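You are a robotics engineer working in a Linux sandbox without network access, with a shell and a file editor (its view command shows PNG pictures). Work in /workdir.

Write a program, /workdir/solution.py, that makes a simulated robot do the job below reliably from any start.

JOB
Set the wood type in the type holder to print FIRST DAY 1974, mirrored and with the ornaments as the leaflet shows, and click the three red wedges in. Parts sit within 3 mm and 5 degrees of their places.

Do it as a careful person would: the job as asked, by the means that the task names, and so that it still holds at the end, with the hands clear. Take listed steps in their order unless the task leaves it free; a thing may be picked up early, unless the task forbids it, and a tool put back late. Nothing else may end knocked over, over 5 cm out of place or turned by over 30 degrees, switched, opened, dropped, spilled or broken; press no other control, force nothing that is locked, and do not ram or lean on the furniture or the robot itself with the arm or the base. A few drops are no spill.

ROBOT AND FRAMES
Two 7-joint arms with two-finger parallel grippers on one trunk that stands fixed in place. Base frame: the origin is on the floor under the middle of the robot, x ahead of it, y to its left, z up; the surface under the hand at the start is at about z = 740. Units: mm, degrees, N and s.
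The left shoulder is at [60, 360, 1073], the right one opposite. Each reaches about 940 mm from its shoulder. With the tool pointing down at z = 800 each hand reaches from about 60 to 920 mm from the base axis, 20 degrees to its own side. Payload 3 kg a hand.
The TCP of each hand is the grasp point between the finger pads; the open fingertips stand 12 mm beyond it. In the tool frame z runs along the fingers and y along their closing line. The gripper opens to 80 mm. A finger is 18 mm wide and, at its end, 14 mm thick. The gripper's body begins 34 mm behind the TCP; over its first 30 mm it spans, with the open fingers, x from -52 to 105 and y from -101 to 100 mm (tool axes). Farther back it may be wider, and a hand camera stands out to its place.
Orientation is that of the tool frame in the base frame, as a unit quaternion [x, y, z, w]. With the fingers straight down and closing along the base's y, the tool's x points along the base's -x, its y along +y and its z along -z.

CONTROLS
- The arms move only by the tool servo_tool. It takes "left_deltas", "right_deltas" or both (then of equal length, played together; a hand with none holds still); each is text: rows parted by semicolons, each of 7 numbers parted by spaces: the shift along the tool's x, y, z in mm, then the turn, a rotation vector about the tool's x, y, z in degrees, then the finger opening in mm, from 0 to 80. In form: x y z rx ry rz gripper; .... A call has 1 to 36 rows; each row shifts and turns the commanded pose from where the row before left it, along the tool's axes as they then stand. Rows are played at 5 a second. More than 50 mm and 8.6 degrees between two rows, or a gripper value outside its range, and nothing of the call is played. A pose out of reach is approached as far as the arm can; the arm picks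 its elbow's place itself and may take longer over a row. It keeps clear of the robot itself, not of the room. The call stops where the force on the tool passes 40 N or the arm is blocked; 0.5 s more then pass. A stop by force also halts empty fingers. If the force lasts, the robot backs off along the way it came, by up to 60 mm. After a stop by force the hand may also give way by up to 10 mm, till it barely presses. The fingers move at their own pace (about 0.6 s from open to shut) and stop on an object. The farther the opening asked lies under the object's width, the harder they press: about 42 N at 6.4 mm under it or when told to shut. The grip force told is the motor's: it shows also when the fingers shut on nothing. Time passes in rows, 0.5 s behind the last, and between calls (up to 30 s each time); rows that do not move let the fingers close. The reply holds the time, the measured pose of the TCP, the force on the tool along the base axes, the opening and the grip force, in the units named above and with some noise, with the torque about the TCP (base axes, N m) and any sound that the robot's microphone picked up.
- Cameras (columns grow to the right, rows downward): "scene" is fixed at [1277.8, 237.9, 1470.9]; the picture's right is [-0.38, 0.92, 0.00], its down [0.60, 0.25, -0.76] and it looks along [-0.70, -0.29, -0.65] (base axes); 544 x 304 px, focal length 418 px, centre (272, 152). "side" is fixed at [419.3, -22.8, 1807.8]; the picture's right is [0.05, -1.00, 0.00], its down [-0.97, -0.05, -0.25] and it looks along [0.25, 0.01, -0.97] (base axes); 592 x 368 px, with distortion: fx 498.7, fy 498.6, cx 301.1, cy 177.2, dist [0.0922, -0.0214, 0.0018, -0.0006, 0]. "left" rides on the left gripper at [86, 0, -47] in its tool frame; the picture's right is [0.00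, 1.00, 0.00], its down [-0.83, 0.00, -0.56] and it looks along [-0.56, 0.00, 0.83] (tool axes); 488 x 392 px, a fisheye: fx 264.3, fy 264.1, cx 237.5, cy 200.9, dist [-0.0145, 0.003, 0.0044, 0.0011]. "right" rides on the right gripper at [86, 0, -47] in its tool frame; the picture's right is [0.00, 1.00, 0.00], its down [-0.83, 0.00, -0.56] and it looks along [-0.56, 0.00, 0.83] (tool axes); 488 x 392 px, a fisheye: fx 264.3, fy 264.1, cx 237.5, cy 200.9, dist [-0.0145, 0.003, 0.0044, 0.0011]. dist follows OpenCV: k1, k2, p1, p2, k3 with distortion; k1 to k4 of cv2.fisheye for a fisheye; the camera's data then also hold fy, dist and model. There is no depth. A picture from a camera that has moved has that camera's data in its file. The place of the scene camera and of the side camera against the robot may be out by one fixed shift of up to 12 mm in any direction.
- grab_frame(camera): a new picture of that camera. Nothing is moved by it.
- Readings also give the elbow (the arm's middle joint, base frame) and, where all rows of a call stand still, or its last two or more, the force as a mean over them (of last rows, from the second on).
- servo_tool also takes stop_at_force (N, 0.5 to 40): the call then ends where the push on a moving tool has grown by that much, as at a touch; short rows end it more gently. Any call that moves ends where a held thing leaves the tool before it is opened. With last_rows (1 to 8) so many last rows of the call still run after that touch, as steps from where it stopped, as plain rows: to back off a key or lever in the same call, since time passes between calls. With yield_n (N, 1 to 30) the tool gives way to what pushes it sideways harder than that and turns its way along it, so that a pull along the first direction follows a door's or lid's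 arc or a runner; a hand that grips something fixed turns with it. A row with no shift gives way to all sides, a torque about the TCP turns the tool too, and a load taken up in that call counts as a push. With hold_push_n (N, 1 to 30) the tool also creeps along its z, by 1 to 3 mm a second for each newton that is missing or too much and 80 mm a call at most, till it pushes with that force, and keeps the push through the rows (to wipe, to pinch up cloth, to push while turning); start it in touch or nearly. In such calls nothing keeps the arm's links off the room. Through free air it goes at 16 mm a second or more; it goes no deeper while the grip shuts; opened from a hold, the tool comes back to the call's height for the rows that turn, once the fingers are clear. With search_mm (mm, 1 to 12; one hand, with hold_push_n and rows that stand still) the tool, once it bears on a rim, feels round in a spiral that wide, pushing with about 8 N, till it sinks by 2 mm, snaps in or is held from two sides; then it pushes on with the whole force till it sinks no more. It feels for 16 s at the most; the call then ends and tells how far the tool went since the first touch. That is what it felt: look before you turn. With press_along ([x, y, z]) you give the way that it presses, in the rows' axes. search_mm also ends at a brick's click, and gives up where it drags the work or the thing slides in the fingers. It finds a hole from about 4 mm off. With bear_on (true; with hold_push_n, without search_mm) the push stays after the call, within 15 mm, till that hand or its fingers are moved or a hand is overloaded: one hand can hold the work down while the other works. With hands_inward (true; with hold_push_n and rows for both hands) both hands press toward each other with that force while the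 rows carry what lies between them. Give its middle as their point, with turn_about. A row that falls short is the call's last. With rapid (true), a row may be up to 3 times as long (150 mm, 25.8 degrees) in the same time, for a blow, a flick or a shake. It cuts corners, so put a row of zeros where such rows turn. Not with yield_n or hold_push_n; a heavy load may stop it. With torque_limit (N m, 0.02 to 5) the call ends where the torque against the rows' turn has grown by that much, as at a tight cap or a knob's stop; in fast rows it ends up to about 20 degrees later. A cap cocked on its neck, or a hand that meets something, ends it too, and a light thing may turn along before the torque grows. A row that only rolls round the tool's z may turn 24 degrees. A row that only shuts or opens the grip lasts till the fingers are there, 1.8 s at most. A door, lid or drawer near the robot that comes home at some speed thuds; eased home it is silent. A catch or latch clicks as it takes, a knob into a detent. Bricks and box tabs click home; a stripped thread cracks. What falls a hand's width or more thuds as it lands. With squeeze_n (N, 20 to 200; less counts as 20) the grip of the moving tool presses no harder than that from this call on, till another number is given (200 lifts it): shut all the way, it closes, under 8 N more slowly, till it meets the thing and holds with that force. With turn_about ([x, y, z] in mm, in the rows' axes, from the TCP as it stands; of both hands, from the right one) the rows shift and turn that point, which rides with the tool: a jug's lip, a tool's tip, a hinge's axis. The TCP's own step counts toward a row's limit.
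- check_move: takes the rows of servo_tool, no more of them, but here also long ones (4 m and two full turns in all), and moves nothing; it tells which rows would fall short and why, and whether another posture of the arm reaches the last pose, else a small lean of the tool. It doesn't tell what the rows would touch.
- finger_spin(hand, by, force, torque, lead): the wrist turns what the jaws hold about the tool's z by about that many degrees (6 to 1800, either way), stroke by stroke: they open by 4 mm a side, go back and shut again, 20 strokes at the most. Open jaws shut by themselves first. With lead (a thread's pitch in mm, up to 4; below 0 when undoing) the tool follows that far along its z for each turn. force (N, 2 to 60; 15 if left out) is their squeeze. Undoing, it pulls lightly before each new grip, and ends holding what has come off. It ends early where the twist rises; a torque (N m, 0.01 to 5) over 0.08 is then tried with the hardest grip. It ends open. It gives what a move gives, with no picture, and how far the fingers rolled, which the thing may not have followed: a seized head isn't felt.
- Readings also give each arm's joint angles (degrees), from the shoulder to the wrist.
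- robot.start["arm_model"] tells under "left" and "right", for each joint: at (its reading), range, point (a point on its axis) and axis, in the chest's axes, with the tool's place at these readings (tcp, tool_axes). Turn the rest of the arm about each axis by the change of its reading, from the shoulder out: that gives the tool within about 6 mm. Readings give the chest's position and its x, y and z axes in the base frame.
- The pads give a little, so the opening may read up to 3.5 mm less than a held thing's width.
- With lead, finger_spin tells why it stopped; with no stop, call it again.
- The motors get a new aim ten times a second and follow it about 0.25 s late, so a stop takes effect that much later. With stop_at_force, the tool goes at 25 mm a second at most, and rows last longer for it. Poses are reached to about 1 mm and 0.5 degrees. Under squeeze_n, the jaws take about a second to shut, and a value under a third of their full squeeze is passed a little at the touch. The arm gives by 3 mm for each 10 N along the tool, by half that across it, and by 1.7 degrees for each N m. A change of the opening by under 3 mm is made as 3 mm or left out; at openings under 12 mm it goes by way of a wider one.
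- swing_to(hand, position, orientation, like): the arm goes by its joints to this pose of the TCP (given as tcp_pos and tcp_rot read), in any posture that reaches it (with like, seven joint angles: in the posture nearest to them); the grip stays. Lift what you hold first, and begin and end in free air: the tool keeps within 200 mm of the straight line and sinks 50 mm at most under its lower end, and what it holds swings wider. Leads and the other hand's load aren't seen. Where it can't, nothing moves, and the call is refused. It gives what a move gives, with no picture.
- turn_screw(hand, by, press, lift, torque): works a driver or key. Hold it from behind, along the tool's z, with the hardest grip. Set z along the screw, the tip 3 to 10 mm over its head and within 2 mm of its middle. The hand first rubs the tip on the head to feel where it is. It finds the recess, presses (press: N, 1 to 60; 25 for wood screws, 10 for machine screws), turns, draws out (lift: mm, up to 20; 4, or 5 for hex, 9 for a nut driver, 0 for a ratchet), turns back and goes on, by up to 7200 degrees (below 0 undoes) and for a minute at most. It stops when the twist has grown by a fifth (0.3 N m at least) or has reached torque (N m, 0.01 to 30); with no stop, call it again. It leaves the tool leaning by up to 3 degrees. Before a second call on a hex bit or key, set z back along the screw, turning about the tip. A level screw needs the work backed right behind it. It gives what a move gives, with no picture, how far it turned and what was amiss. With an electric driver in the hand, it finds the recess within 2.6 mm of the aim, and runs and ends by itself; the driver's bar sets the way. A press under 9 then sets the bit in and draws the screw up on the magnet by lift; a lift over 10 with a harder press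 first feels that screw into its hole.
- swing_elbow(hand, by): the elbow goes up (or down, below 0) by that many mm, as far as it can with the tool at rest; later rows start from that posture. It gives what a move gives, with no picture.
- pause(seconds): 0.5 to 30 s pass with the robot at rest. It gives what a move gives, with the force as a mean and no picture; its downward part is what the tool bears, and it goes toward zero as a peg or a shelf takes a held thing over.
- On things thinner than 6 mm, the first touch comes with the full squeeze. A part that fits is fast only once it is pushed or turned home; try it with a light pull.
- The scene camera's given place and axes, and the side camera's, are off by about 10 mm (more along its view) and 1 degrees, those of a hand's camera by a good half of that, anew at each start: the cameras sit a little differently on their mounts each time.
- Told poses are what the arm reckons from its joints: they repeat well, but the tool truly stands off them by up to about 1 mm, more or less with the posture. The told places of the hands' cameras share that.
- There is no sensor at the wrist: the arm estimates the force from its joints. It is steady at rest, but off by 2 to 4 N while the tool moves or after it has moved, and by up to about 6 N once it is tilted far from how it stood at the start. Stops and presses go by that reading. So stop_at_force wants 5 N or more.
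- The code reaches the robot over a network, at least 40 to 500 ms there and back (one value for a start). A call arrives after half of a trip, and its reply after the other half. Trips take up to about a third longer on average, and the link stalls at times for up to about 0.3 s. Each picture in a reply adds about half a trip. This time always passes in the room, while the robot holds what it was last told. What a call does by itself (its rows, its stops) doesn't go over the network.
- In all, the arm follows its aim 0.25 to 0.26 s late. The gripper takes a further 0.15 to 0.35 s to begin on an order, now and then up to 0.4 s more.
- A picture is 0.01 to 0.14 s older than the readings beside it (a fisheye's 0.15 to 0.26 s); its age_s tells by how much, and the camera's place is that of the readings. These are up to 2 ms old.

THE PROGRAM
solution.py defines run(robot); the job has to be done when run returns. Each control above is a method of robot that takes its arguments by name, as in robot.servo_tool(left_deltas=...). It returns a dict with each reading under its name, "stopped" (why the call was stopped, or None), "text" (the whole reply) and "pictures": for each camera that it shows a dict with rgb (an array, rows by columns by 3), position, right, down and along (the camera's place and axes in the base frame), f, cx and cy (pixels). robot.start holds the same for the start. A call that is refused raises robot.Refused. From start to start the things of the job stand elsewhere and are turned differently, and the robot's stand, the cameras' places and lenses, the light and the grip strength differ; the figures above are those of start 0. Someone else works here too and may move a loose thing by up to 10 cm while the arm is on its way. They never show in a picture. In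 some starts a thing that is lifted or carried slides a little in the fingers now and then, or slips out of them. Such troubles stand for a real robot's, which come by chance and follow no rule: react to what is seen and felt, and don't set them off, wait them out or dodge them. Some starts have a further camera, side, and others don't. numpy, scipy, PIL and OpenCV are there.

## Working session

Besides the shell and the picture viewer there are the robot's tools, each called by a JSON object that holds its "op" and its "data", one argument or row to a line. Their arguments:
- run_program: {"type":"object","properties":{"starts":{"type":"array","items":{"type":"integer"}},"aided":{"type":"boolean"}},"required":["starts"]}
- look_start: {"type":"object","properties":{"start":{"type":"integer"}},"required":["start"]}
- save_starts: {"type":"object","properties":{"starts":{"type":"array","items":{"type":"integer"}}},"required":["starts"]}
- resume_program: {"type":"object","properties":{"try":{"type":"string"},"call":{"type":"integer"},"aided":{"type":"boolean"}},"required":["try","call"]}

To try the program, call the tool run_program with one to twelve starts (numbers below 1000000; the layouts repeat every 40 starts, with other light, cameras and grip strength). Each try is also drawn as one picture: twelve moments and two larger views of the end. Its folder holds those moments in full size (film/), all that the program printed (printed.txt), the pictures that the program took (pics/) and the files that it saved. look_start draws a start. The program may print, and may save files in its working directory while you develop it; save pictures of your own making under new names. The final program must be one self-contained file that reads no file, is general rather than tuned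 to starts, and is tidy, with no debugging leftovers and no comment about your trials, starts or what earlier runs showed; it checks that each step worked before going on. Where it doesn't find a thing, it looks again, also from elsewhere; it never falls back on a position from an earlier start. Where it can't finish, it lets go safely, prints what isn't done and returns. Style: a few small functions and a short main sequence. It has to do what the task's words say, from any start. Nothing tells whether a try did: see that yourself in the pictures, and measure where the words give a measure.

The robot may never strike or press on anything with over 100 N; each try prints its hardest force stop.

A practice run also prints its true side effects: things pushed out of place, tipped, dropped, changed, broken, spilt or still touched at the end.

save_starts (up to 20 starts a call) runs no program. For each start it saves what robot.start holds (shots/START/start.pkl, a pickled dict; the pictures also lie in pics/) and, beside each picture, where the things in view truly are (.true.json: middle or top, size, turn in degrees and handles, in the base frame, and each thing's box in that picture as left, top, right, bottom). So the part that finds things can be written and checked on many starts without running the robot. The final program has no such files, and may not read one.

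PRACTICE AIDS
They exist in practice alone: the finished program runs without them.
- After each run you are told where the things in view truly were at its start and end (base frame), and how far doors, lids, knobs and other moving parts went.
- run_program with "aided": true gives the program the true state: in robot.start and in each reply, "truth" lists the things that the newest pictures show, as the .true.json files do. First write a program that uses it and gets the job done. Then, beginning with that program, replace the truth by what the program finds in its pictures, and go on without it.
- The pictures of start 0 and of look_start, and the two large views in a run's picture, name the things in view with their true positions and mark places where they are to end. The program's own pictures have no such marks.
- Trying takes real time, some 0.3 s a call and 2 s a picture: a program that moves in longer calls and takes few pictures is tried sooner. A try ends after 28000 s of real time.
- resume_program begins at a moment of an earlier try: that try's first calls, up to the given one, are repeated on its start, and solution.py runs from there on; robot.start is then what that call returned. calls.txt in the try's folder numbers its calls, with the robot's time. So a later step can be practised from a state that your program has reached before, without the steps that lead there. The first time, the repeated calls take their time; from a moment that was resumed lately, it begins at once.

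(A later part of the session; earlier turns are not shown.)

```bash
cd /workdir; cat dev/parts/c_find.py dev/parts/d_parts.py dev/parts/e_hand.py
```

```text
# ---------------------------------------------------------------- finding the leaflets and the holder


def sheet_pose(x, y, yaw):
    """A leaflet's frame: y along its foot, z up the sheet, x out of its back."""
    return upright(x, y, TABLE, yaw) @ pose(turn=(0, LEAN, 0)) @ pose((0, 0, 6))


def screened(view, points, leaflets):
    """Which of the points lie behind a leaflet in this view."""
    hidden = np.zeros(points.shape[:-1], bool)
    for leaflet in leaflets:
        eye, ends = apply(inverse(leaflet), view.eye), apply(inverse(leaflet), points)
        through = eye + (ends - eye) * (eye[0] / (eye[0] - ends[..., :1] + 1e-9))
        inside = (np.abs(through[..., 1]) < SHEET[0] / 2 + 4) & (np.abs(through[..., 2] - SHEET[1] / 2) < SHEET[1] / 2)
        hidden |= inside & (eye[0] * ends[..., 0] < 0)
    return hidden


def contrast(image, valid, reach):
    """The brightness against that of the surroundings, 0 where nothing is seen."""
    level, valid = np.log(np.float32(image) + 12), np.float32(valid)
    around = cv2.GaussianBlur(level * valid, (0, 0), reach) / (cv2.GaussianBlur(valid, (0, 0), reach) + 1e-6)
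    return (level - around) * valid


def mosaic(views, points, reach, leaflets=()):
    """The contrast on a plane of points, from all views together."""
    total, count = 0.0, 0.3
    for view in views:
        valid = (view.sample(view.clear, points) > 0.9) & ~screened(view, points, leaflets)
        total, count = total + contrast(view.sample(view.grey, points), valid, reach), count + valid
    return np.float32(total / count)


def best_match(image, template):
    """The highest correlation, and the row and column of the template's corner there."""
    _, score, _, (column, row) = cv2.minMaxLoc(cv2.matchTemplate(image + grain(image.shape), template, cv2.TM_CCOEFF_NORMED))
    return score, row, column


def grain(shape):
    """A fine chequer that keeps blank areas from matching anything."""
    return np.float32(np.indices(shape).sum(axis=0) % 2) * 0.1


def find_leaflet(views, pictures, xs=(650, 1100), ys=(-700, 900)):
    """The pose of the leaflet with these pictures that stands within the given bounds, or None."""
    across, up = np.arange(-SHEET[0] / 2, SHEET[0] / 2 + 1, 5), np.arange(0, SHEET[1] - 40, 5)
    drawn = np.full((len(across), len(up)), 180, np.uint8)
    for text, grey in zip(pictures, (50, 110)):
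        cv2.fillPoly(drawn, [np.int32((quad - (across[0], 0))[:, ::-1] * 16 / 5) for quad in numbers(text)], grey, shift=4)
    template = contrast(cv2.GaussianBlur(drawn, (0, 0), 0.8), drawn > 0, 8)
    line, tries = np.arange(*ys, 5), []
    for x in np.arange(*xs, 10):
        score, row, _ = best_match(mosaic(views, apply(sheet_pose(x, 0, 0), grid(0, line, up)), 8), template)
        tries.append((score, x, line[row] - across[0]))

    def mismatch(place):
        return -best_match(mosaic(views, apply(sheet_pose(*place), grid(0, across, up)), 8), template)[0]

    start = np.array([*max(tries)[1:], 0.0])
    steps = np.vstack([start, start + np.diag([6, 6, 2])])
    found = minimize(mismatch, start, method="Nelder-Mead", options=dict(initial_simplex=steps, xatol=0.3, fatol=1e-3))
    LOG.say("leaflet", found.x, found.fun)  # DEBUG
    return sheet_pose(*found.x) if found.fun < -0.5 else None


def search_holder(views, leaflets, middle=(650, 100), reach=(400, 650)):
    """The rough pose of the holder somewhere round the given middle, or None."""
    xs, ys = (np.arange(m - r, m + r, 3.0) for m, r in zip(middle, reach))
    image, tries = mosaic(views, grid(xs, ys, RIM), 7, leaflets), []
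    for yaw in range(0, 360, 6):
        drawn = np.full((73, 73), 130, np.uint8)
        for box, grey in [(OUTLINE, 80)] + [(pocket, 35) for pocket in POCKETS]:
            corners = apply(upright(108, 108, 0, yaw), rectangle(*box))
            cv2.fillConvexPoly(drawn, np.int32(corners[:, 1::-1] * 16 / 3), grey, shift=4)
        tries.append((*best_match(image, contrast(cv2.GaussianBlur(drawn, (0, 0), 0.8), drawn > 0, 7)), yaw))
    score, row, column, yaw = max(tries)
    LOG.say("holder search", score, xs[row + 36], ys[column + 36], yaw)  # DEBUG
    return upright(xs[row + 36], ys[column + 36], RIM, yaw) if score > 0.35 else None


@lru_cache(None)
def rim_points():
    """Points on the holder's top edges, the way along each edge, the way onto the top, and which edge a pocket."""
    rows = []
    for number, box in enumerate([OUTLINE] + POCKETS):
        corners = rectangle(*box)
        for start, end in zip(corners, np.roll(corners, -1, axis=0)):
            along, length = unit(end - start), np.linalg.norm(end - start)
            onto = np.cross(along, (0, 0, 1 if number else -1))
            places = np.linspace(4, length - 4, max(5, round(length / 5)))
            rows += [(start + along * place, along, onto, number > 0) for place in places]
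    return [np.array(column) for column in zip(*rows)]


def rim_in_view(view, holder, reach, usable):
    """The rim points that can be seen, the pixels where their edges are, the edges' normals and their strengths."""
    points, along, onto, pocket = rim_points()
    pixels = view.project(apply(holder, points))
    tangents = unit(view.project(apply(holder, points + along / 10)) - pixels)
    normals = tangents[:, ::-1] * (1, -1)
    normals *= np.sign(np.sum(normals * (view.project(apply(holder, points + onto / 10)) - pixels), axis=1))[:, None]
    steps = np.arange(-reach - 2, reach + 2.01, 0.25)
    lines = np.float32(pixels[:, None] + steps[:, None] * normals[:, None])
    profiles = np.mean([cv2.remap(view.grey, lines + np.float32(k * tangents[:, None]), None, cv2.INTER_LINEAR)
                        for k in range(-2, 3)], axis=0)
    slopes = gaussian_filter1d((profiles / (profiles.max(axis=1, keepdims=True) + 5)) ** 1.6, 2.5, axis=1, order=1)
    slopes[~pocket] = np.abs(slopes[~pocket]) if reach < 5 else 0
    peak = slopes[:, 7:-7].argmax(axis=1) + 7
    before, top, after = (slopes[np.arange(len(peak)), peak + k] for k in (-1, 0, 1))
    offsets = steps[peak] + np.clip((before - after) / np.minimum(before - 2 * top + after, -1e-9) / 8, -0.25, 0.25)
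    seen = cv2.remap(usable, np.float32(pixels[None]), None, cv2.INTER_LINEAR)[0] > 0.9
    strength = np.clip(top / 0.03, 0, 1) * (np.abs(offsets) < reach)
    return points[seen], (pixels + offsets[:, None] * normals)[seen], normals[seen], strength[seen], pocket[seen]


def fit_holder(view, guess, parts=(), reaches=(10, 6, 3, 2, 2), trust=1.0):
    """The holder's pose as its edges show it in this view, and the share of its pockets' edges that fit it."""
    usable = view.clear.copy()
    for part in parts:
        cv2.fillConvexPoly(usable, cv2.convexHull(np.int32(view.project(part.corners))), 0)
    usable, holder, share = cv2.erode(usable, np.ones((7, 7))), guess, 0.0
    for reach in reaches:
        points, pixels, normals, strength, pocket = rim_in_view(view, holder, reach, usable)
        if pocket.sum() < 30:
            return guess, 0.0

        def distances(step):
            at = holder @ pose(step[:3], step[3:6])
            return np.sum((view.project(apply(at, points)) - pixels) * normals, axis=1) - step[6] * pocket

        def errors(step):
            at = holder @ pose(step[:3], step[3:6])
            level = np.r_[at[2, 3] - RIM, at[2, :2] * 200] * trust * (0.4 if reach < 5 else 2)
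            return np.r_[distances(step) * strength, level, step[:6] / 100, step[6] * 2]

        step = least_squares(errors, np.zeros(7), loss="cauchy" if reach < 8 else "soft_l1", f_scale=reach / 5, max_nfev=12).x
        share = float(np.mean(((np.abs(distances(step)) < 0.8) & (strength > 0.3))[pocket]))
        holder = holder @ pose(step[:3], step[3:6])
    return holder, share


def solve_mount(camera, views, holders):
    """The mount under which the holder lies still on the table in all views, that holder, and each view's miss."""
    corners = rectangle(*OUTLINE)
    seen = [apply(inverse(view.pose) @ holder, corners) for view, holder in zip(views, holders)]

    def misses(values):
        mount, wanted = camera.mount @ pose(values[:3], values[3:6]), apply(upright(*values[6:8], RIM, values[8]), corners)
        return np.array([apply(view.told @ mount, points) - wanted for view, points in zip(views, seen)])

    first = np.r_[np.zeros(6), holders[-1][:2, 3], yaw_of(holders[-1])]
    found = least_squares(lambda values: np.r_[misses(values).ravel(), values[:3] / 20, values[3:6]], first, loss="soft_l1").x
    mount = camera.mount @ pose(found[:3], found[3:6])
    return mount, upright(*found[6:8], RIM, found[8]), np.abs(misses(found)).max(axis=(1, 2))


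# ---------------------------------------------------------------- finding the parts


def slant(view, points):
    """How many degrees from straight down the view looks at the points."""
    return np.degrees(np.arccos(unit(view.eye - points)[..., 2]))


def coloured_spots(views, leaflets):
    """Places on the table where all views that can tell show a small wooden or red thing."""
    points = grid(np.arange(250, 1050, 2), np.arange(-600, 750, 2), TABLE + 13)
    least, disc = np.full(points.shape[:2], np.inf, np.float32), cv2.getStructuringElement(cv2.MORPH_ELLIPSE, (37, 37))
    for view in views:
        valid = (view.sample(view.clear, points) > 0.9) & (slant(view, points) < 62) & ~screened(view, points, leaflets)
        colour = view.sample(np.maximum(view.wood, view.red), points)
        colour -= 2 * cv2.morphologyEx(cv2.GaussianBlur(colour, (0, 0), 2), cv2.MORPH_OPEN, disc)
        share = cv2.GaussianBlur(colour * valid, (0, 0), 3) / (cv2.GaussianBlur(view.sample(view.grey, points), (0, 0), 15) + 20)
        least = np.where(cv2.erode(np.uint8(valid), np.ones((7, 7))) > 0, np.minimum(least, share), least)
    least[np.isinf(least)] = 0
    peaks = (least == cv2.dilate(least, np.ones((15, 15)))) & (least > 0.05)
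    return points[peaks][np.argsort(-least[peaks])]


def likely_parts(view, spot, kinds, rests=(np.eye(4),)):
    """Parts of these kinds round the spot that look like what the view shows there, the likeliest first."""
    tries = []
    for kind in kinds:
        slack = 0.75 * radius_of(kind)
        patch = Patch(view, np.r_[spot[:2], TABLE + BODY / 2], radius_of(kind) + slack)
        colour, cut = patch.read(view.colour_of(kind)) * patch.read(view.clear), round(slack * patch.scale)
        for rest, yaw in product(rests, range(0, 180 if kind in SAME_BOTH_WAYS and len(rests) == 1 else 360, 15)):
            at = upright(*spot[:2], TABLE, yaw) @ rest
            score, row, column = best_match(colour, patch.draw(kind, at).sum(axis=0)[cut:-cut, cut:-cut])
            rays = patch.points[patch.size // 2 + np.array([row - cut, 0]), patch.size // 2 + np.array([column - cut, 0])] - view.eye
            there, here = rays * (TABLE + BODY / 2 - view.eye[2]) / rays[:, 2:]
            tries.append(Part(kind, shifted(at, there - here), -score))
    return sorted(tries, key=lambda part: part.misfit)


def recognise(views, spot, others, kinds=None, number=5, **search):
    """The part that fits best at a spot, with the misfits of the kinds that come close."""
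    near = grid(spot[0] + np.arange(-6, 7, 3), spot[1] + np.arange(-6, 7, 3), spot[2])
    red = views[0].sample(views[0].red, near).mean() > views[0].sample(views[0].wood, near).mean()
    kinds, chosen = kinds or [kind for kind in KINDS if (kind == "wedge") == red], []
    for part in likely_parts(views[0], spot, kinds, **search):
        if len(chosen) < number and not any(alike(part, other, 40) for other in chosen):
            chosen.append(part)
    fits = sorted((fit_part(views, part, others) for part in chosen), key=lambda part: part.misfit)
    fits[0].rivals = {part.kind: part.misfit for part in fits[::-1]}
    return fits[0]


def alike(part, other, degrees):
    """Whether two parts are of one kind and turned alike."""
    turns = [np.linalg.norm(turn_of(inverse(other.pose) @ at)) for at in same_looking(part.kind, part.pose)]
    return part.kind == other.kind and min(turns) < degrees


def same_looking(kind, at):
    return [at, at @ upright(0, 0, 0, 180)] if kind in SAME_BOTH_WAYS else [at]


def best_views(views, spot, leaflets, number=2):
    """The views that show a spot largest."""
    round_it = np.add(spot, rectangle(0, 0, 24, 24))
    good = [view for view in views if view.shows(round_it) and not screened(view, round_it, leaflets).any()]
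    return sorted(good, key=lambda view: np.linalg.norm(view.eye - spot) ** 2 / (view.eye[2] - spot[2]))[:number]


# ---------------------------------------------------------------- the hands

DOWN = pose(turn=(0, 180, 0))
TIP = 12.0
TRAVEL = TABLE + 70
SQUEEZE = 25


class Setback(Exception):
    """A step has not worked, and has to be planned anew."""


class GiveUp(Exception):
    """The job can't be finished."""


def pointing(position, heading=0.0, pitch=0.0, roll=0.0):
    """A tool pose with the fingers down, or pitched forward and rolled leftward, and the camera behind them."""
    return upright(*position, heading) @ pose(turn=(roll, 0, 0)) @ pose(turn=(0, -pitch, 0)) @ DOWN


def at_height(tool, z):
    return shifted(tool, (0, 0, z - tool[2, 3]))


def hand_boxes(opening):
    """Middles and half sizes of the boxes that fingers, body, camera and wrist fill, in the tool's frame."""
    half = opening / 2
    boxes = [((-9, half, -10), (9, half + 14, TIP)), ((-11, half + 4, -34), (11, half + 27, -8))]
    boxes += [(np.multiply(low, (1, -1, 1)), np.multiply(high, (1, -1, 1))) for low, high in boxes]
    boxes += [((-33, -101, -100), (33, 101, -34)), ((-52, -22, -100), (-33, 22, -34)),
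              ((33, -22, -100), (105, 22, -28)), ((-65, -65, -330), (65, 65, -100))]
    low, high = np.array(boxes, float).transpose(1, 0, 2)
    return (low + high) / 2, np.abs(high - low) / 2


def lowest(tool, opening):
    """The height of the hand's lowest corner."""
    middles, halves = hand_boxes(opening)
    return float((apply(tool, middles)[:, 2] - halves @ np.abs(tool[2, :3])).min())


def clearance(tool, opening, obstacles):
    """How far the hand is from the table and from the nearest obstacle point."""
    middles, halves = hand_boxes(opening)
    points = (obstacles - tool[:3, 3]) @ tool[:3, :3]
    points = points[(np.abs(points[:, :2]) < 125).all(axis=1)]
    outside = np.maximum(np.abs(points[:, None] - middles) - halves, 0)
    return min(np.sqrt((outside ** 2).sum(axis=2).min(initial=1e4)), lowest(tool, opening) - TABLE)


class Hand:
    """One arm with its gripper and its camera."""

    def __init__(self, robot, name):
        self.robot, self.name, self.reading = robot, name, robot.start
        self.side = 1 if name == "left" else -1
        self.shoulder = np.array([60, 360 * self.side, 1073])
        self.park = pointing((350, 500 * self.side, 980))
        self.opening, self.held = 80.0, None
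        self.mount = self.balance = None

    @property
    def tool(self):
        tool = pose(self.reading[f"{self.name}_tcp_pos"])
        tool[:3, :3] = Rotation.from_quat(self.reading[f"{self.name}_tcp_rot"]).as_matrix()
        return tool

    @property
    def width(self):
        return self.reading[f"{self.name}_grip_width"]

    def look(self):
        picture = self.robot.grab_frame(camera=self.name)["pictures"][self.name]
        view = View(picture, self, self.tool, self.width)
        LOG.view(view)  # DEBUG
        return view

    def wrist_middle(self, tool):
        """The heading that the tool has at this place with the wrist in the middle of its range."""
        return np.degrees(np.arctan2(*(tool[:3, 3] - self.shoulder)[1::-1])) - 45 * self.side

    def heading(self, tool):
        middle = self.wrist_middle(tool)
        return middle + wrapped(np.degrees(np.arctan2(-tool[0, 1], tool[1, 1])) - middle)

    def leeway(self, tool):
        """How much stretch or turn of the wrist is left at this pose; below 0 it is out of reach."""
        along = tool[:3, 2]
        back = self.shoulder - (tool[:3, 3] - 207 * along)
        stretch = np.linalg.norm(back - 88 * unit(back - along * (back @ along)))
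        return min(713 - stretch, 156 - abs(self.heading(tool) - self.wrist_middle(tool)), tool[1, 3] * self.side + 290)

    def line(self, start, end, step=45.0):
        """Poses from start to end, a row apart, that turn the way the wrist can."""
        first, last = (np.r_[at[:3, 3], self.heading(at), turn_of(upright(0, 0, 0, -self.heading(at)) @ at @ DOWN)]
                       for at in (start, end))
        count = int(max(np.linalg.norm((last - first)[:3]) / step, np.linalg.norm((last - first)[3:]) / 8)) + 1
        return [upright(*at[:4]) @ pose(turn=at[4:]) @ DOWN for at in np.linspace(first, last, count + 1)[1:]]

    def rows(self, poses):
        steps = [inverse(a) @ b for a, b in zip(poses, poses[1:])]
        return [" ".join(f"{value:.3f}" for value in (*step[:3, 3], *turn_of(step), self.opening)) for step in steps]

    def can_follow(self, poses):
        poses = [self.tool, *poses[::-1][::len(poses) // 36 + 1][::-1]]
        return "short" not in self.robot.check_move(**{f"{self.name}_deltas": "; ".join(self.rows(poses))})["text"]

    def play(self, poses, rest=1, **options):
        """Moves through the poses; gives why it was stopped, or None."""
        rows = self.rows([self.tool, *poses] + [poses[-1]] * rest)
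        for first in range(0, len(rows), 36):
            deltas = {f"{self.name}_deltas": "; ".join(rows[first:first + 36])}
            self.reading = self.robot.servo_tool(**deltas, squeeze_n=SQUEEZE, **options)
            LOG.move(self, poses[-1], options)  # DEBUG
            if self.reading["stopped"]:
                return self.reading["stopped"]
        return None

    def move(self, target, step=45.0, **options):
        return self.play(self.line(self.tool, target, step), **options)

    def shift(self, vector, step=45.0, **options):
        return self.move(shifted(self.tool, vector), step, **options)

    def off(self, target):
        """How far the tool is from a pose, with a degree counted as half a mm."""
        miss = inverse(target) @ self.tool
        return max(np.linalg.norm(miss[:3, 3]), np.linalg.norm(turn_of(miss)) / 2)

    def settle(self, target, within):
        """Corrects the pose till the tool reads as close to the target as asked."""
        for _ in range(4):
            if self.off(target) > within and self.move(target, step=12, stop_at_force=10):
                raise Setback("the hand has met something")

    def set_fingers(self, opening):
        self.opening = min(opening, 80.0)
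        self.play([self.tool], rest=2)
```

```bash
cd /workdir; cat dev/parts/f_scene.py dev/parts/g_plan.py
```

```text
# ---------------------------------------------------------------- what is where


def box_points(at, low, high, spacing):
    """Points that fill a box."""
    axes = [np.linspace(a, b, int((b - a) / spacing) + 2) if b > a else a for a, b in zip(low, high)]
    return apply(at, grid(*axes).reshape(-1, 3))


def leaflet_points(leaflet, with_kit):
    """Points on a leaflet and the sides of its stand, and on the room that a kit takes up before it."""
    half, foot = SHEET[0] / 2, upright(*leaflet[:2, 3], TABLE, yaw_of(leaflet))
    points = [box_points(leaflet, (0, -half, -6), (0, half, SHEET[1]), 8)]
    for side in (-140, 140):
        behind = box_points(foot, (0, side, 0), (170, side, 250), 15)
        points.append(behind[apply(inverse(leaflet), behind)[:, 0] > 0])
    if with_kit:
        points += [box_points(foot, (-238, -220, 50), (0, 0, 50), 12), box_points(foot, (-150, -196, 78), (-120, 0, 78), 12)]
    return np.vstack(points)


class Scene:
    """All that is known about the table: leaflets, holder, loose parts, and the parts set into the holder."""

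    def __init__(self, robot):
        self.hands = [Hand(robot, "left"), Hand(robot, "right")]
        self.leaflets, self.fixtures = [], np.zeros((0, 3))
        self.holder, self.area = None, None
        self.loose, self.set = [], []

    @property
    def seated(self):
        return [Part(part.kind, self.holder @ part.pose, seated=True) for part in self.set]

    def obstacles(self, without=None):
        points = [self.fixtures, box_points(self.holder, (-88, -56, 0), (88, 56, 0), 5)]
        for part in self.loose + self.seated:
            if part is not without:
                width, depth = KINDS[part.kind][:2]
                points.append(box_points(part.pose, (-width / 2, -depth / 2, 0), (width / 2, depth / 2, FACE), 8))
        return np.vstack(points)


def route(scene, hand, start, end):
    """Poses that lead above the parts and round the leaflets from start to end, or None."""
    start_up, end_up = (at_height(at, max(at[2, 3], TRAVEL)) for at in (start, end))
    needed = min(6.0, *(clearance(at, hand.opening, scene.fixtures) - 1 for at in (start, start_up, end_up, end)))
    exits = [(0, 0, 0), (-60, 0, 0), (-130, 0, 0), (-110, 70, 0), (-110, -70, 0), (-220, 0, 40)]
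    for out, into in sorted(product(exits, exits), key=lambda pair: np.abs(pair).sum()):
        corners = [start, start_up, shifted(start_up, out), shifted(end_up, into), end_up, end]
        legs = [(a, b) for a, b in zip(corners, corners[1:]) if not np.allclose(a, b)]
        fine = (at for a, b in legs for at in hand.line(a, b, 15))
        if min(at[0, 3] for at in corners) > 330 and all(clearance(at, hand.opening, scene.fixtures) >= needed for at in fine):
            return [at for a, b in legs for at in hand.line(a, b)] or [end]
    return None


def travel(scene, hand, target):
    """Takes the hand to the target, with the other one out of the way."""
    for other in scene.hands:
        if other is not hand and other.off(other.park) > 30:
            other.play(route(scene, other, other.tool, other.park) or other.line(other.tool, other.park))
    poses = route(scene, hand, hand.tool, target)
    if poses is None:
        raise Setback("there is no free way")
    stopped = hand.play(poses, rest=2)
    if stopped or hand.off(target) > 6:
        raise Setback(stopped or "the arm falls short")


def locate_leaflets(scene, views):
    """Finds the job's leaflet, and that of the neighbouring kit if one stands to its left."""
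    own = find_leaflet(views, LEAFLETS[0])
    if own is not None:
        x, y = own[:2, 3]
        other = find_leaflet(views, LEAFLETS[1], (x - 50, x + 60), (y + 200, y + 1200))
        scene.leaflets = [own] if other is None else [own, other]
        scene.fixtures = np.vstack([leaflet_points(leaflet, leaflet is other) for leaflet in scene.leaflets])


def possible(scene, hand, tool):
    return hand.leeway(tool) > 0 and clearance(tool, 80, scene.fixtures) > 20


def look_from(scene, hand, targets):
    """Views from those of the targets that the hand can get to."""
    views = []
    for target in targets:
        while hand.leeway(target) < 15 and apart(target[:3, 3], hand.shoulder) > 650:
            target = shifted(target, 10 * unit((hand.shoulder - target[:3, 3]) * (1, 1, 0)))
        if possible(scene, hand, target):
            travel(scene, hand, target)
            views.append(hand.look())
    return views


def survey(scene, offset=0):
    """Views of the whole table from both hands."""
    views = []
    for hand, lanes in zip(scene.hands, ((450, 290, 130), (-310, -140, 30))):
        places = [(x + offset, y - offset, 910) for n, y in enumerate(lanes) for x in (470, 615, 760)[::(-1) ** n]]
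        hand.opening = 80.0
        views += look_from(scene, hand, [pointing(place) for place in places])
    return views


def locate_holder(scene, view, near=True):
    """Measures the holder in this view, where it was or where it has been moved to; tells whether it was seen."""
    parts = scene.seated + ([carried(view.camera)] if view.camera.held else [])
    holder, share = fit_holder(view, scene.holder, parts)
    if share < 0.75:
        rough = search_holder([view], scene.leaflets, scene.holder[:2, 3], (240, 240))
        if rough is not None:
            parts[:len(scene.set)] = [Part(part.kind, rough @ part.pose) for part in scene.set]
            holder, share = fit_holder(view, rough, parts, (10, 8, 6, 4, 3, 2, 2))
    LOG.holder(scene, holder, share)  # DEBUG
    if share >= 0.75:
        scene.holder = holder
    return share >= 0.75


def carried(hand):
    return Part(hand.held.kind, hand.tool @ hand.held.pose)


def holder_lookout(scene, hand, turn, aside):
    """A pose from which the hand sees the whole holder, turned and set aside as asked."""
    heading = np.degrees(np.arctan2(*(scene.holder[:3, 3] - hand.shoulder)[1::-1])) + turn
    target = pointing(apply(upright(*scene.holder[:3, 3], heading), (-25, aside, 125)), heading)
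    for _ in range(40):
        if hand.leeway(target) < 15 or not possible(scene, hand, target):
            target = shifted(target, 10 * unit((hand.shoulder - target[:3, 3]) * (1, 1, 0)))
    return target


def calibrate(scene, hand):
    """Finds how the camera really sits on the hand, from views of the holder from several sides."""
    views, holders = [], []
    for turn, aside in [(-85, 0), (-40, 55), (0, -55), (40, 55), (85, 0), (60, -40), (0, 40), (-60, -40)] * 2:
        for view in look_from(scene, hand, [holder_lookout(scene, hand, turn, aside)]):
            rough = search_holder([view], scene.leaflets, scene.holder[:2, 3], (240, 240))
            holder, share = (None, 0) if rough is None else fit_holder(view, rough, (), (10, 8, 6, 4, 3, 2, 2), trust=0.02)
            if share > 0.8 and view.shows(apply(holder, rectangle(0, 0, 150, 90))):
                views, holders, scene.holder = views + [view], holders + [holder], rough
        while len(views) >= 5:
            mount, holder, misses = solve_mount(hand, views, holders)
            LOG.say("mount", hand.name, (inverse(hand.mount) @ mount)[:3, 3], turn_of(inverse(hand.mount) @ mount), misses)  # DEBUG
            if misses.max() < 2.5:
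                hand.mount, scene.holder = mount, holder
                return
            views, holders = views[1:], holders[1:]
    raise Setback("the holder can't be measured")


def note_new_parts(scene, views, near=None):
    """Adds the parts that the views show and that aren't known yet."""
    def unknown(spot):
        on_holder = np.all(np.abs(apply(inverse(scene.holder), spot)[:2]) < (100, 68))
        return not on_holder and all(apart(spot, part.middle) > radius_of(part.kind) for part in scene.loose)

    spots = [spot for spot in coloured_spots(views, scene.leaflets) if near is None or apart(spot, near) < 130]
    for spot in spots:
        sources = best_views(views, spot, scene.leaflets)
        if unknown(spot) and sources:
            others = [Part("R", upright(*other[:2], TABLE, 0)) for other in spots if apart(other, spot) > 30 and unknown(other)]
            part = recognise(sources, spot, others + scene.loose + scene.seated)
            LOG.part("new", part)  # DEBUG
            if part.misfit < 0.23 and all(apart(part.middle, other.middle) > 12 for other in scene.loose):
                scene.loose.append(part)


def look_round(scene):
    """Finds the leaflets, the holder and the parts, and calibrates the cameras on the way."""
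    overview = []
    for hand, y in zip(scene.hands, (380, -100)):
        overview += look_from(scene, hand, [pointing((450, y, 1000), pitch=25)])
    locate_leaflets(scene, overview)
    for offset in (0, 40, -40):
        views = survey(scene, offset)
        scene.holder = search_holder(views, scene.leaflets)
        if scene.holder is not None:
            break
    else:
        raise Setback("the holder can't be found")
    for hand in scene.hands[::-1]:
        calibrate(scene, hand)
    locate_leaflets(scene, overview + views[2::3])
    note_new_parts(scene, views)
    scene.area = cv2.convexHull(np.float32([part.middle[:2] for part in scene.loose] + [scene.holder[:2, 3]]))


# ---------------------------------------------------------------- planning

GRIP_HEIGHT = 15.5
OVER_TYPE = FLOOR + FACE + 0.8


def places():
    """Kind and pose in the holder's frame of all the type, in the leaflet's order, and of the three wedges."""
    result = []
    for (x, y, length, _), line in zip(POCKETS, LINES):
        kinds = line if line == ["waves"] else line + ["wedge"]
        widths = np.array([KINDS[kind][0] for kind in kinds])
        widths += (length - widths.sum()) / len(kinds)
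        middles = x + length / 2 - np.cumsum(widths) + widths / 2
        result += [Part(kind, pose((middle, y, FLOOR - RIM))) for kind, middle in zip(kinds, middles)]
    return sorted(result, key=lambda place: place.kind == "wedge")


@dataclass(frozen=True)
class Grip:
    """A way to hold an upright part: the tool's heading, pitch and roll against it, and the fingertips' height."""
    heading: float
    pitch: float = 0.0
    roll: float = 0.0
    height: float = GRIP_HEIGHT

    @cached_property
    def hold(self):
        """The tool's pose in the part's frame."""
        return pointing((0, 0, self.height), self.heading, self.pitch, self.roll) @ pose((0, 0, -TIP))

    @property
    def awkwardness(self):
        return abs(self.pitch) / 8 + abs(wrapped(self.heading, 90)) / 5 + abs(self.roll) / 3


SETTING_GRIPS = [Grip(heading, pitch) for heading, pitch in product((0, 180), (0, 8, -8))]
FETCHING_GRIPS = sorted((Grip(*angles, 13.0) for angles in product(range(0, 360, 9), (0, 10, 20, -10, -20, -28, -35, -42), (0, 9, -9, 18, -18))),
                        key=lambda grip: grip.awkwardness)


def span(kind, hold):
    """The room that a part takes between the fingers."""
    return float(np.abs(hold[:3, 1]) @ (*KINDS[kind][:2], BODY / 2))


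def opening_for(kind, hold):
    return min(span(kind, hold) + 9, 80.0)


def strain(hand, tool, opening, obstacles):
    """A cost that grows as a pose, or the way down to it, gets tight; infinite where it can't be had."""
    leeway = hand.leeway(tool)
    if leeway < 0:
        return np.inf
    room = min(clearance(at, opening, obstacles) for at in (tool, at_height(tool, max(TRAVEL, tool[2, 3]))))
    return np.inf if room < 1.5 else 10 / room + 20 / (leeway + 6)


def release_pose(seat, opening):
    """The tool's pose above a part's seat where the fingers stay clear of the type round it."""
    return shifted(seat, (0, 0, max(OVER_TYPE - lowest(seat, opening), 0.5)))


def best_seat(scene, hand, place, hold):
    """The cost of setting a part, held like this, into its place, and its pose there in the holder's frame."""
    opening = opening_for(place.kind, hold)
    costs = [(strain(hand, release_pose(scene.holder @ seat @ hold, opening), opening, scene.fixtures), seat)
             for seat in same_looking(place.kind, place.pose)]
    return min(costs, key=lambda cost: cost[0])


def settings(scene, place):
    """Cost, hand and grip of each way to set a part into this place."""
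    options = [(best_seat(scene, hand, place, grip.hold)[0] + 3 * grip.awkwardness, hand, grip) for hand, grip in product(scene.hands, SETTING_GRIPS)]
    return [option for option in options if option[0] < np.inf]


def takings(options, part, obstacles):
    """Those of the options with which the part can be taken up, with that cost added, the easiest first."""
    costs = [(cost + strain(hand, part.pose @ grip.hold, opening_for(part.kind, grip.hold), obstacles), hand, grip) for cost, hand, grip in options]
    return sorted((option for option in costs if option[0] < np.inf), key=lambda option: option[0])


def ways_to_take(scene, part, place):
    """Hands and grips for a part, the best first: those that can set it, then those that can only fetch it."""
    obstacles = scene.obstacles(without=part)
    near = obstacles[np.linalg.norm(obstacles - part.middle, axis=1) < 300]
    yield from takings(settings(scene, place), part, near)
    for first in range(0, len(FETCHING_GRIPS), 200):
        options = [(grip.awkwardness, hand, grip) for hand, grip in product(scene.hands, FETCHING_GRIPS[first:first + 200])]
        yield from takings(options, part, near)[:10]


def free_spots(scene, obstacles):
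    """Places among the parts with plenty of room, the handiest for both hands first."""
    spots = [spot for spot in grid(np.arange(400, 800, 20), np.arange(-300, 400, 20), TABLE).reshape(-1, 3)
             if cv2.pointPolygonTest(scene.area, (spot[0], spot[1]), True) > -40]
    room = KDTree(obstacles[:, :2]).query(np.array(spots)[:, :2])[0]
    costs = [apart(spot, (560, scene.holder[1, 3] / 2)) - 6 * min(free, 70) for spot, free in zip(spots, room)]
    return [spots[n] for n in np.argsort(costs) if room[n] > 35]


def stopover(scene, hand, place, hold):
    """A pose on the table for a part that is held like this, from which it can be taken on to its place; or None."""
    options, obstacles = settings(scene, place), scene.obstacles()
    for spot in free_spots(scene, obstacles)[:90:3]:
        near, tries = obstacles[np.linalg.norm(obstacles - spot, axis=1) < 300], []
        for yaw in range(0, 360, 20):
            part = Part(place.kind, upright(*spot, yaw))
            cost = strain(hand, part.pose @ hold, opening_for(place.kind, hold), near)
            tries += [(cost + onward[0], yaw) for onward in takings(options, part, near)[:1]] if cost < np.inf else []
        if tries:
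            return upright(*spot, min(tries)[1])
    return None
```

```bash
cd /workdir; cat dev/parts/h_job.py; cat dev/dbg.py dev/build.sh dev/dv.py
```

```text
# ---------------------------------------------------------------- the steps of the job

GOOD_FIT = 0.23


def candidate(scene, kind):
    """The loose part that is likeliest to be of this kind; looks over the table again if there is none."""
    for offset in (40, -40, 0, None):
        found = [part for part in scene.loose if part.kind == kind]
        if found:
            return min(found, key=lambda part: part.misfit + apart(part.middle, scene.holder[:3, 3]) / 3000)
        doubtful = [part for part in scene.loose if not part.sure and part.rivals.get(kind, 9) < part.misfit + 0.05]
        if doubtful:
            return min(doubtful, key=lambda part: part.rivals[kind] - part.misfit)
        if offset is not None:
            scene.loose = []
            note_new_parts(scene, survey(scene, offset))
    raise GiveUp(f"no {kind} can be found")


def approach(scene, part, place):
    """Takes a hand to above the part, turned for the best grip; gives that hand and the grip."""
    for _, hand, grip in ways_to_take(scene, part, place):
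        tool, hand.opening = part.pose @ grip.hold, opening_for(part.kind, grip.hold)
        poses = route(scene, hand, hand.tool, tool)
        if poses and hand.can_follow(poses):
            LOG.say("approach", part.kind, hand.name, grip)  # DEBUG
            travel(scene, hand, at_height(tool, TRAVEL))
            return hand, grip
    raise GiveUp(f"the {part.kind} can't be reached")


def look_closely(scene, hand, part):
    """The part as a look from close by shows it; what else is new there is noted too."""
    view = hand.look()
    scene.loose.remove(part)
    seen = recognise([view], part.middle, scene.loose + scene.seated)
    LOG.part("close", seen)  # DEBUG
    if seen.misfit < GOOD_FIT and all(apart(seen.middle, other.middle) > 12 for other in scene.loose):
        seen.sure = True
        scene.loose.append(seen)
    note_new_parts(scene, [view], near=part.middle)
    if seen not in scene.loose or not alike(seen, part, 20) or apart(seen.middle, part.middle) > 8:
        raise Setback(f"the {part.kind} isn't as it was seen before")
    seen.pose = min(same_looking(seen.kind, seen.pose), key=lambda at: np.linalg.norm(turn_of(inverse(part.pose) @ at)))
    return seen


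def measure_hold(scene, hand, view):
    """Finds how the part sits in the fingers now."""
    axes, freedoms = view.tool[:3, :3].T, np.zeros((6, 6))
    freedoms[:3, :3], freedoms[3:, 3:] = axes, 4 * axes
    square = np.abs(hand.held.pose[1, :3]).max() > 0.995
    seen = fit_part([view], carried(hand), scene.loose + scene.seated, freedoms[[0, 1, 2, 4]] if square else freedoms)
    change = inverse(carried(hand).pose) @ seen.pose
    LOG.say("hold", seen.kind, "change", change[:3, 3], turn_of(change), "misfit", seen.misfit)  # DEBUG
    if seen.misfit < GOOD_FIT:
        hand.held = Part(seen.kind, inverse(view.tool) @ seen.pose)
    return seen.misfit < GOOD_FIT


def take(scene, hand, part, grip):
    """Grips the part and lifts it."""
    tool = part.pose @ grip.hold
    if strain(hand, tool, hand.opening, scene.obstacles(without=part)) == np.inf:
        raise Setback("there is no room for this grip")
    hand.settle(at_height(tool, TRAVEL), 1.5)
    if hand.move(tool, step=10, stop_at_force=8):
        raise Setback("the fingers have met something")
    hand.settle(tool, 1.0)
    hand.set_fingers(0)
    if not min(KINDS[part.kind][:2]) - 4 < hand.width < span(part.kind, grip.hold) + 2:
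        raise Setback("the fingers haven't got the part")
    scene.loose.remove(part)
    hand.held = Part(part.kind, inverse(shifted(tool, (0, 0, hand.tool[2, 3] - tool[2, 3]))) @ part.pose)
    if hand.move(at_height(hand.tool, TRAVEL), step=15) or not measure_hold(scene, hand, hand.look()):
        raise Setback("the part hasn't come along")


def let_go(hand):
    """Opens the fingers just enough, and lifts them off."""
    opening = opening_for(hand.held.kind, inverse(hand.held.pose))
    hand.held = None
    hand.set_fingers(opening)
    hand.move(at_height(hand.tool, TRAVEL), step=20, rest=2)


def put_down(scene, hand, place):
    """Stands the held part on the table, where it can be taken up again to be set."""
    spot = stopover(scene, hand, place, inverse(hand.held.pose))
    if spot is None:
        raise Setback("there is no room to put the part down")
    travel(scene, hand, at_height(spot @ inverse(hand.held.pose), TRAVEL))
    measure_hold(scene, hand, hand.look())
    tool = spot @ inverse(hand.held.pose)
    if not hand.move(shifted(tool, (0, 0, 4)), step=10, stop_at_force=8):
        hand.shift((0, 0, -0.5 - (hand.tool[2, 3] - tool[2, 3])), step=1, stop_at_force=5)
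    scene.loose.append(Part(hand.held.kind, spot, sure=True))
    let_go(hand)


def aim_at(scene, hand, place):
    """Brings the held part over its place; gives the tool's pose with the part seated, or None if it can't be set so."""
    for _ in range(4):
        hold = inverse(hand.held.pose)
        cost, seat = best_seat(scene, hand, place, hold)
        tool = scene.holder @ seat @ hold
        LOG.say("aim", cost, "lift", release_pose(tool, hand.width)[2, 3] - tool[2, 3])  # DEBUG
        if cost == np.inf or abs(hold[1, 1]) < 0.99 or release_pose(tool, hand.width)[2, 3] - tool[2, 3] > RIM - FLOOR - 2:
            return None
        if hand.off(at_height(tool, TRAVEL)) < 6:
            return tool
        travel(scene, hand, at_height(tool, TRAVEL))
        view = hand.look()
        if not measure_hold(scene, hand, view):
            raise Setback("the part isn't in the fingers")
        if not locate_holder(scene, view):
            find_holder_again(scene, hand)
    return None


def find_holder_again(scene, hand):
    for turn in (0, 60, -60):
        if any(locate_holder(scene, view) for view in look_from(scene, hand, [shifted(holder_lookout(scene, hand, turn, 0), (0, 0, 60))])):
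            return
    raise GiveUp("the holder can't be found")


def insert(scene, hand, tool):
    """Lowers the held part into its pocket a little way from its neighbour, and slides it up to it."""
    gap = -scene.holder[:3, 0] * {"waves": 0.0, "wedge": 0.8}.get(hand.held.kind, 2.5)
    release = release_pose(tool, hand.width)
    over = shifted(tool, gap + (0, 0, RIM - FLOOR + 2))
    hand.settle(at_height(over, TRAVEL), 1.0)
    if hand.move(over, step=5, stop_at_force=7):
        raise Setback("the part has met something above its pocket")
    hand.settle(over, 0.35)
    if hand.move(shifted(release, gap), step=1, stop_at_force=5) or hand.tool[2, 3] > release[2, 3] + 1.5:
        hand.play([hand.tool] * 3, hold_push_n=6, search_mm=2.5)
        if hand.tool[2, 3] > release[2, 3] + 1.5:
            raise Setback("the part doesn't go into its pocket")
        hand.move(at_height(hand.tool, release[2, 3]))
    along = scene.holder[:3, 0]
    hand.shift(along * (along @ (release - hand.tool)[:3, 3]), step=1, stop_at_force=6)


def check_seat(scene, hand, place):
    """Whether the part is seen to stand in its place."""
    view = hand.look()
    scene.set.append(place)
    locate_holder(scene, view)
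    *others, wanted = scene.seated
    seen = fit_part([view], wanted, others)
    miss = inverse(wanted.pose) @ seen.pose
    LOG.say("seat", place.kind, miss[:3, 3], "yaw", yaw_of(miss), "misfit", seen.misfit)  # DEBUG


def press_wedge(scene, hand, place):
    """Pushes a wedge down with the shut fingertips."""
    tool = hand.tool
    hand.set_fingers(0)
    top = scene.holder @ place.pose @ pose((-4, 0, WEDGE_HEIGHT))
    tool = shifted(tool, top[:3, 3] - apply(tool, (0, 0, TIP)))
    hand.move(at_height(tool, TRAVEL))
    hand.move(shifted(tool, (0, 0, 12)), step=10, stop_at_force=8)
    hand.move(shifted(tool, (0, 0, -3)), step=1, stop_at_force=5)
    hand.move(shifted(tool, (0, 0, -9)), step=1, stop_at_force=28)
    hand.move(at_height(tool, TRAVEL))


def set_part(scene, place):
    """Gets a part of the right kind into the place."""
    for _ in range(12):
        hand = None
        try:
            part = candidate(scene, place.kind)
            hand, grip = approach(scene, part, place)
            part = look_closely(scene, hand, part)
            if part.kind != place.kind:
                continue
            take(scene, hand, part, grip)
            tool = aim_at(scene, hand, place) if grip in SETTING_GRIPS else None
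            if tool is None:
                put_down(scene, hand, place)
                continue
            insert(scene, hand, tool)
            let_go(hand)
            check_seat(scene, hand, place)
            if place.kind == "wedge":
                press_wedge(scene, hand, place)
                scene.set.pop(); check_seat(scene, hand, place)
            return
        except Setback as setback:
            LOG.say("SETBACK", setback)  # DEBUG
            if hand and hand.held:
                raise GiveUp(str(setback))
            if hand:
                hand.set_fingers(40)
                hand.move(at_height(hand.tool, TRAVEL))
    raise GiveUp(f"the {place.kind} can't be set")


def run(robot):
    scene = Scene(robot)
    LOG.start(scene)  # DEBUG
    try:
        look_round(scene)
        for place in places():
            set_part(scene, place)
    except (GiveUp, Setback) as trouble:
        print("Not done:", trouble)
    for hand in scene.hands:
        travel(scene, hand, hand.park)
import numpy as np, pickle, time, sys
np.set_printoptions(precision=2,suppress=True,linewidth=200)
class Log:
    def __init__(s): s.on=False; s.views=[]; s.t0=time.time(); s.scene=None; s.f=None
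    def start(s,scene): s.on=True; s.scene=scene; s.f=open('debug.txt','w'); s.v=open('views.pkl','wb'); s.n=0
    def say(s,*a):
        if s.on: print('%4d'%(time.time()-s.t0),*[('%.2f'%x if isinstance(x,(float,np.floating)) else x) for x in a],file=s.f,flush=True)
    def view(s,v):
        if not s.on: return
        sc=s.scene; h=v.camera
        pickle.dump(dict(n=s.n,hand=h.name,pic={k:x for k,x in v.picture.items() if k!='rgb'},tool=v.tool,opening=v.opening,mount=h.mount,balance=h.balance,
            held=h.held and (h.held.kind,h.held.pose),holder=sc.holder,leaflets=sc.leaflets,area=sc.area,loose=[(p.kind,p.pose,p.misfit) for p in sc.loose],set=[(p.kind,p.pose) for p in sc.set]),s.v); s.v.flush()
        s.say('view',s.n,h.name); s.n+=1
    def move(s,h,target,opt):
        if not s.on: return
        r=h.reading; extra=[l for l in r['text'].split('\n') if not l.startswith(('left','right','chest','t:'))]
        s.say('  move',h.name[0],target[:3,3],'hd %.0f'%h.heading(target),'err',h.tool[:3,3]-target[:3,3],'w %.1f'%h.width,'F',np.array(r[h.name+'_force']),'t',r['t'],opt or '',extra or '')
    def part(s,tag,p):
        if s.on: s.say(tag,p.kind,p.middle,'yaw %.1f'%np.degrees(np.arctan2(p.pose[1,0],p.pose[0,0])),'up %.2f'%p.pose[2,2],'misfit',p.misfit)
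    def holder(s,sc,h,share):
        if s.on: s.say('holder',h[:3,3],'yaw %.2f'%np.degrees(np.arctan2(h[1,0],h[0,0])),'tilt',np.degrees(h[2,:2]),'share',share)
LOG=Log()
#!/bin/sh
cat /workdir/dev/parts/[a-z]_*.py > /workdir/dev/core.py; cp /workdir/dev/core.py /workdir/solution.py
import pickle, time, sys, os, json, glob
import numpy as np, cv2
import core as C
from core import *
from geo import save, tile, load
np.set_printoptions(precision=2,suppress=True,linewidth=160)
class Cam:
    def __init__(s,m=None): s.mount=None; s.balance=None
def toolof(rep,h):
    T=pose(rep[h+'_tcp_pos']); T[:3,:3]=Rotation.from_quat(rep[h+'_tcp_rot']).as_matrix(); return T
def logviews(path,cams):
    L=pickle.load(open(path,'rb'))
    for e in L: e['view']=View(e['pic'],cams[e['hand']],toolof(e['rep'],e['hand']),e['rep'][e['hand']+'_grip_width'])
    return L
def show_fit(view,part,others=(),n=130):
    s=Sighting(view,part,others); d=s.patch.draw(part.kind,part.pose).sum(0)
    rgb=s.patch.read(np.asarray(view.picture['rgb'])); e=np.zeros(s.used.shape,np.float32); 
    if s.used.any(): e[s.used]=s.errors(part.kind,part.pose)
    a=np.clip(cv2.resize(rgb,(n,n),interpolation=cv2.INTER_CUBIC)*1.3,0,255).astype(np.uint8)
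    b=cv2.resize(np.clip(128+e*200,0,255).astype(np.uint8)*s.used,(n,n),interpolation=cv2.INTER_NEAREST)
    cs,_=cv2.findContours(np.uint8(cv2.resize(d,(n,n),interpolation=cv2.INTER_CUBIC)>.5),cv2.RETR_LIST,cv2.CHAIN_APPROX_NONE); cv2.drawContours(a,cs,-1,(0,255,0),1)
    cv2.putText(a,'%s %.2f'%(part.kind,part.misfit),(2,12),0,.4,(255,255,0),1)
    return np.vstack([a,np.dstack([b]*3)])
def show_holder(v,H,parts=(),sc=2):
    im=cv2.resize(np.asarray(v.picture['rgb']),None,fx=sc,fy=sc,interpolation=cv2.INTER_CUBIC); im=np.clip(im*1.4,0,255).astype(np.uint8)
    pts,px,n,st,pk=rim_in_view(v,H,2,v.clear); pr=v.project(apply(H,pts)); d=((pr-px)*n).sum(1)
    for p,dd,s in zip(pr,d,st):
        cv2.circle(im,np.int32((p*sc+(sc-1)/2)*16).tolist(),20,(0,255,0) if abs(dd)<.8 and s>.3 else (255,0,0) if s>.3 else (0,0,255),-1,cv2.LINE_AA,4)
    return im
NAMES={'letter f type':'F','letter i type':'I','letter r type':'R','letter s type':'S','letter t type':'T','letter d type':'D','letter a type':'A','letter y type':'Y'}
def truth_of(s):
    out={}
    for f in glob.glob(f'/workdir/shots/{s%40}/pics/*.true.json'):
        t=json.load(open(f)); t=t if isinstance(t,list) else t['things']
        for x in t: out[(x['name'],tuple(np.round(np.array(x['centre'][:2])/5)))]=x
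    return list(out.values())
```

```bash
cd /workdir; ls runs/010_start12/pics | tail -12; cat runs/010_start12/printed.txt | tail; sed -n 1,40p dev/geo.py; tail -30 runs/010_start12/calls.txt | cut -c1-200
```

```text
105_left.json
105_left.png
107_left.json
107_left.png
116_left.json
116_left.png
120_left.json
120_left.png
127_left.json
127_left.png
129_left.json
129_left.png
Not done: the part isn't in the fingers
import numpy as np, cv2, json
from scipy.spatial.transform import Rotation as Rot
def load(path):
    d=json.load(open(path+'.json'))
    for k in ('position','right','down','along','dist'):
        if k in d: d[k]=np.array(d[k],float)
    d['rgb']=cv2.imread(path+'.png')[:,:,::-1].copy()
    return d
def axes(p):
    A=np.array([p['right'],p['down'],p['along']],float).T
    u,s,vt=np.linalg.svd(A); return u@vt
def project(p,X):
    X=np.asarray(X,float); c=(X-p['position'])@axes(p)
    x,y,z=c[...,0],c[...,1],c[...,2]
    fy=p.get('fy',p['f'])
    if p.get('model')=='fisheye':
        r=np.hypot(x,y)+1e-12; th=np.arctan2(r,z); k=p['dist']; t2=th*th
        s=th*(1+t2*(k[0]+t2*(k[1]+t2*(k[2]+t2*k[3]))))/r
        return np.stack([p['f']*x*s+p['cx'],fy*y*s+p['cy']],-1)
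    x=x/z;y=y/z
    if 'dist' in p:
        k1,k2,p1,p2,k3=p['dist']; r2=x*x+y*y; s=1+r2*(k1+r2*(k2+r2*k3))
        x,y=x*s+2*p1*x*y+p2*(r2+2*x*x), y*s+p1*(r2+2*y*y)+2*p2*x*y
    return np.stack([p['f']*x+p['cx'],fy*y+p['cy']],-1)
def rays(p,uv):
    uv=np.asarray(uv,float); fy=p.get('fy',p['f'])
    x=(uv[...,0]-p['cx'])/p['f']; y=(uv[...,1]-p['cy'])/fy
    if p.get('model')=='fisheye':
        rd=np.hypot(x,y)+1e-12; th=rd.copy(); k=p['dist']
        for _ in range(8):
            t2=th*th; th=rd/(1+t2*(k[0]+t2*(k[1]+t2*(k[2]+t2*k[3]))))
        c=np.stack([x/rd*np.sin(th),y/rd*np.sin(th),np.cos(th)],-1)
    else:
        if 'dist' in p:
            k1,k2,p1,p2,k3=p['dist']; x0,y0=x,y
            for _ in range(10):
                r2=x*x+y*y; s=1+r2*(k1+r2*(k2+r2*k3))
                x,y=(x0-2*p1*x*y-p2*(r2+2*x*x))/s,(y0-p1*(r2+2*y*y)-2*p2*x*y)/s
        c=np.stack([x,y,np.ones_like(x)],-1); c/=np.linalg.norm(c,axis=-1,keepdims=True)
    return c@axes(p).T
80 144.6 s check_move
81 146.1 s servo_tool
82 146.4 s grab_frame
83 150.8 s servo_tool
84 152.7 s servo_tool
85 154.2 s servo_tool
86 154.4 s grab_frame
87 156.7 s servo_tool
88 156.9 s grab_frame
89 158.3 s servo_tool
90 160.0 s servo_tool
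91 161.1 s servo_tool
92 163.2 s servo_tool
93 164.4 s servo_tool
94 165.9 s servo_tool
95 167.4 s servo_tool
96 167.6 s grab_frame
97 168.0 s check_move
98 171.5 s servo_tool
99 171.7 s grab_frame
100 174.5 s servo_tool
101 177.1 s servo_tool
102 178.2 s servo_tool
103 180.1 s servo_tool
104 181.5 s servo_tool
105 181.7 s grab_frame
106 185.7 s servo_tool
107 185.9 s grab_frame
108 189.8 s servo_tool
109 191.1 s servo_tool
```

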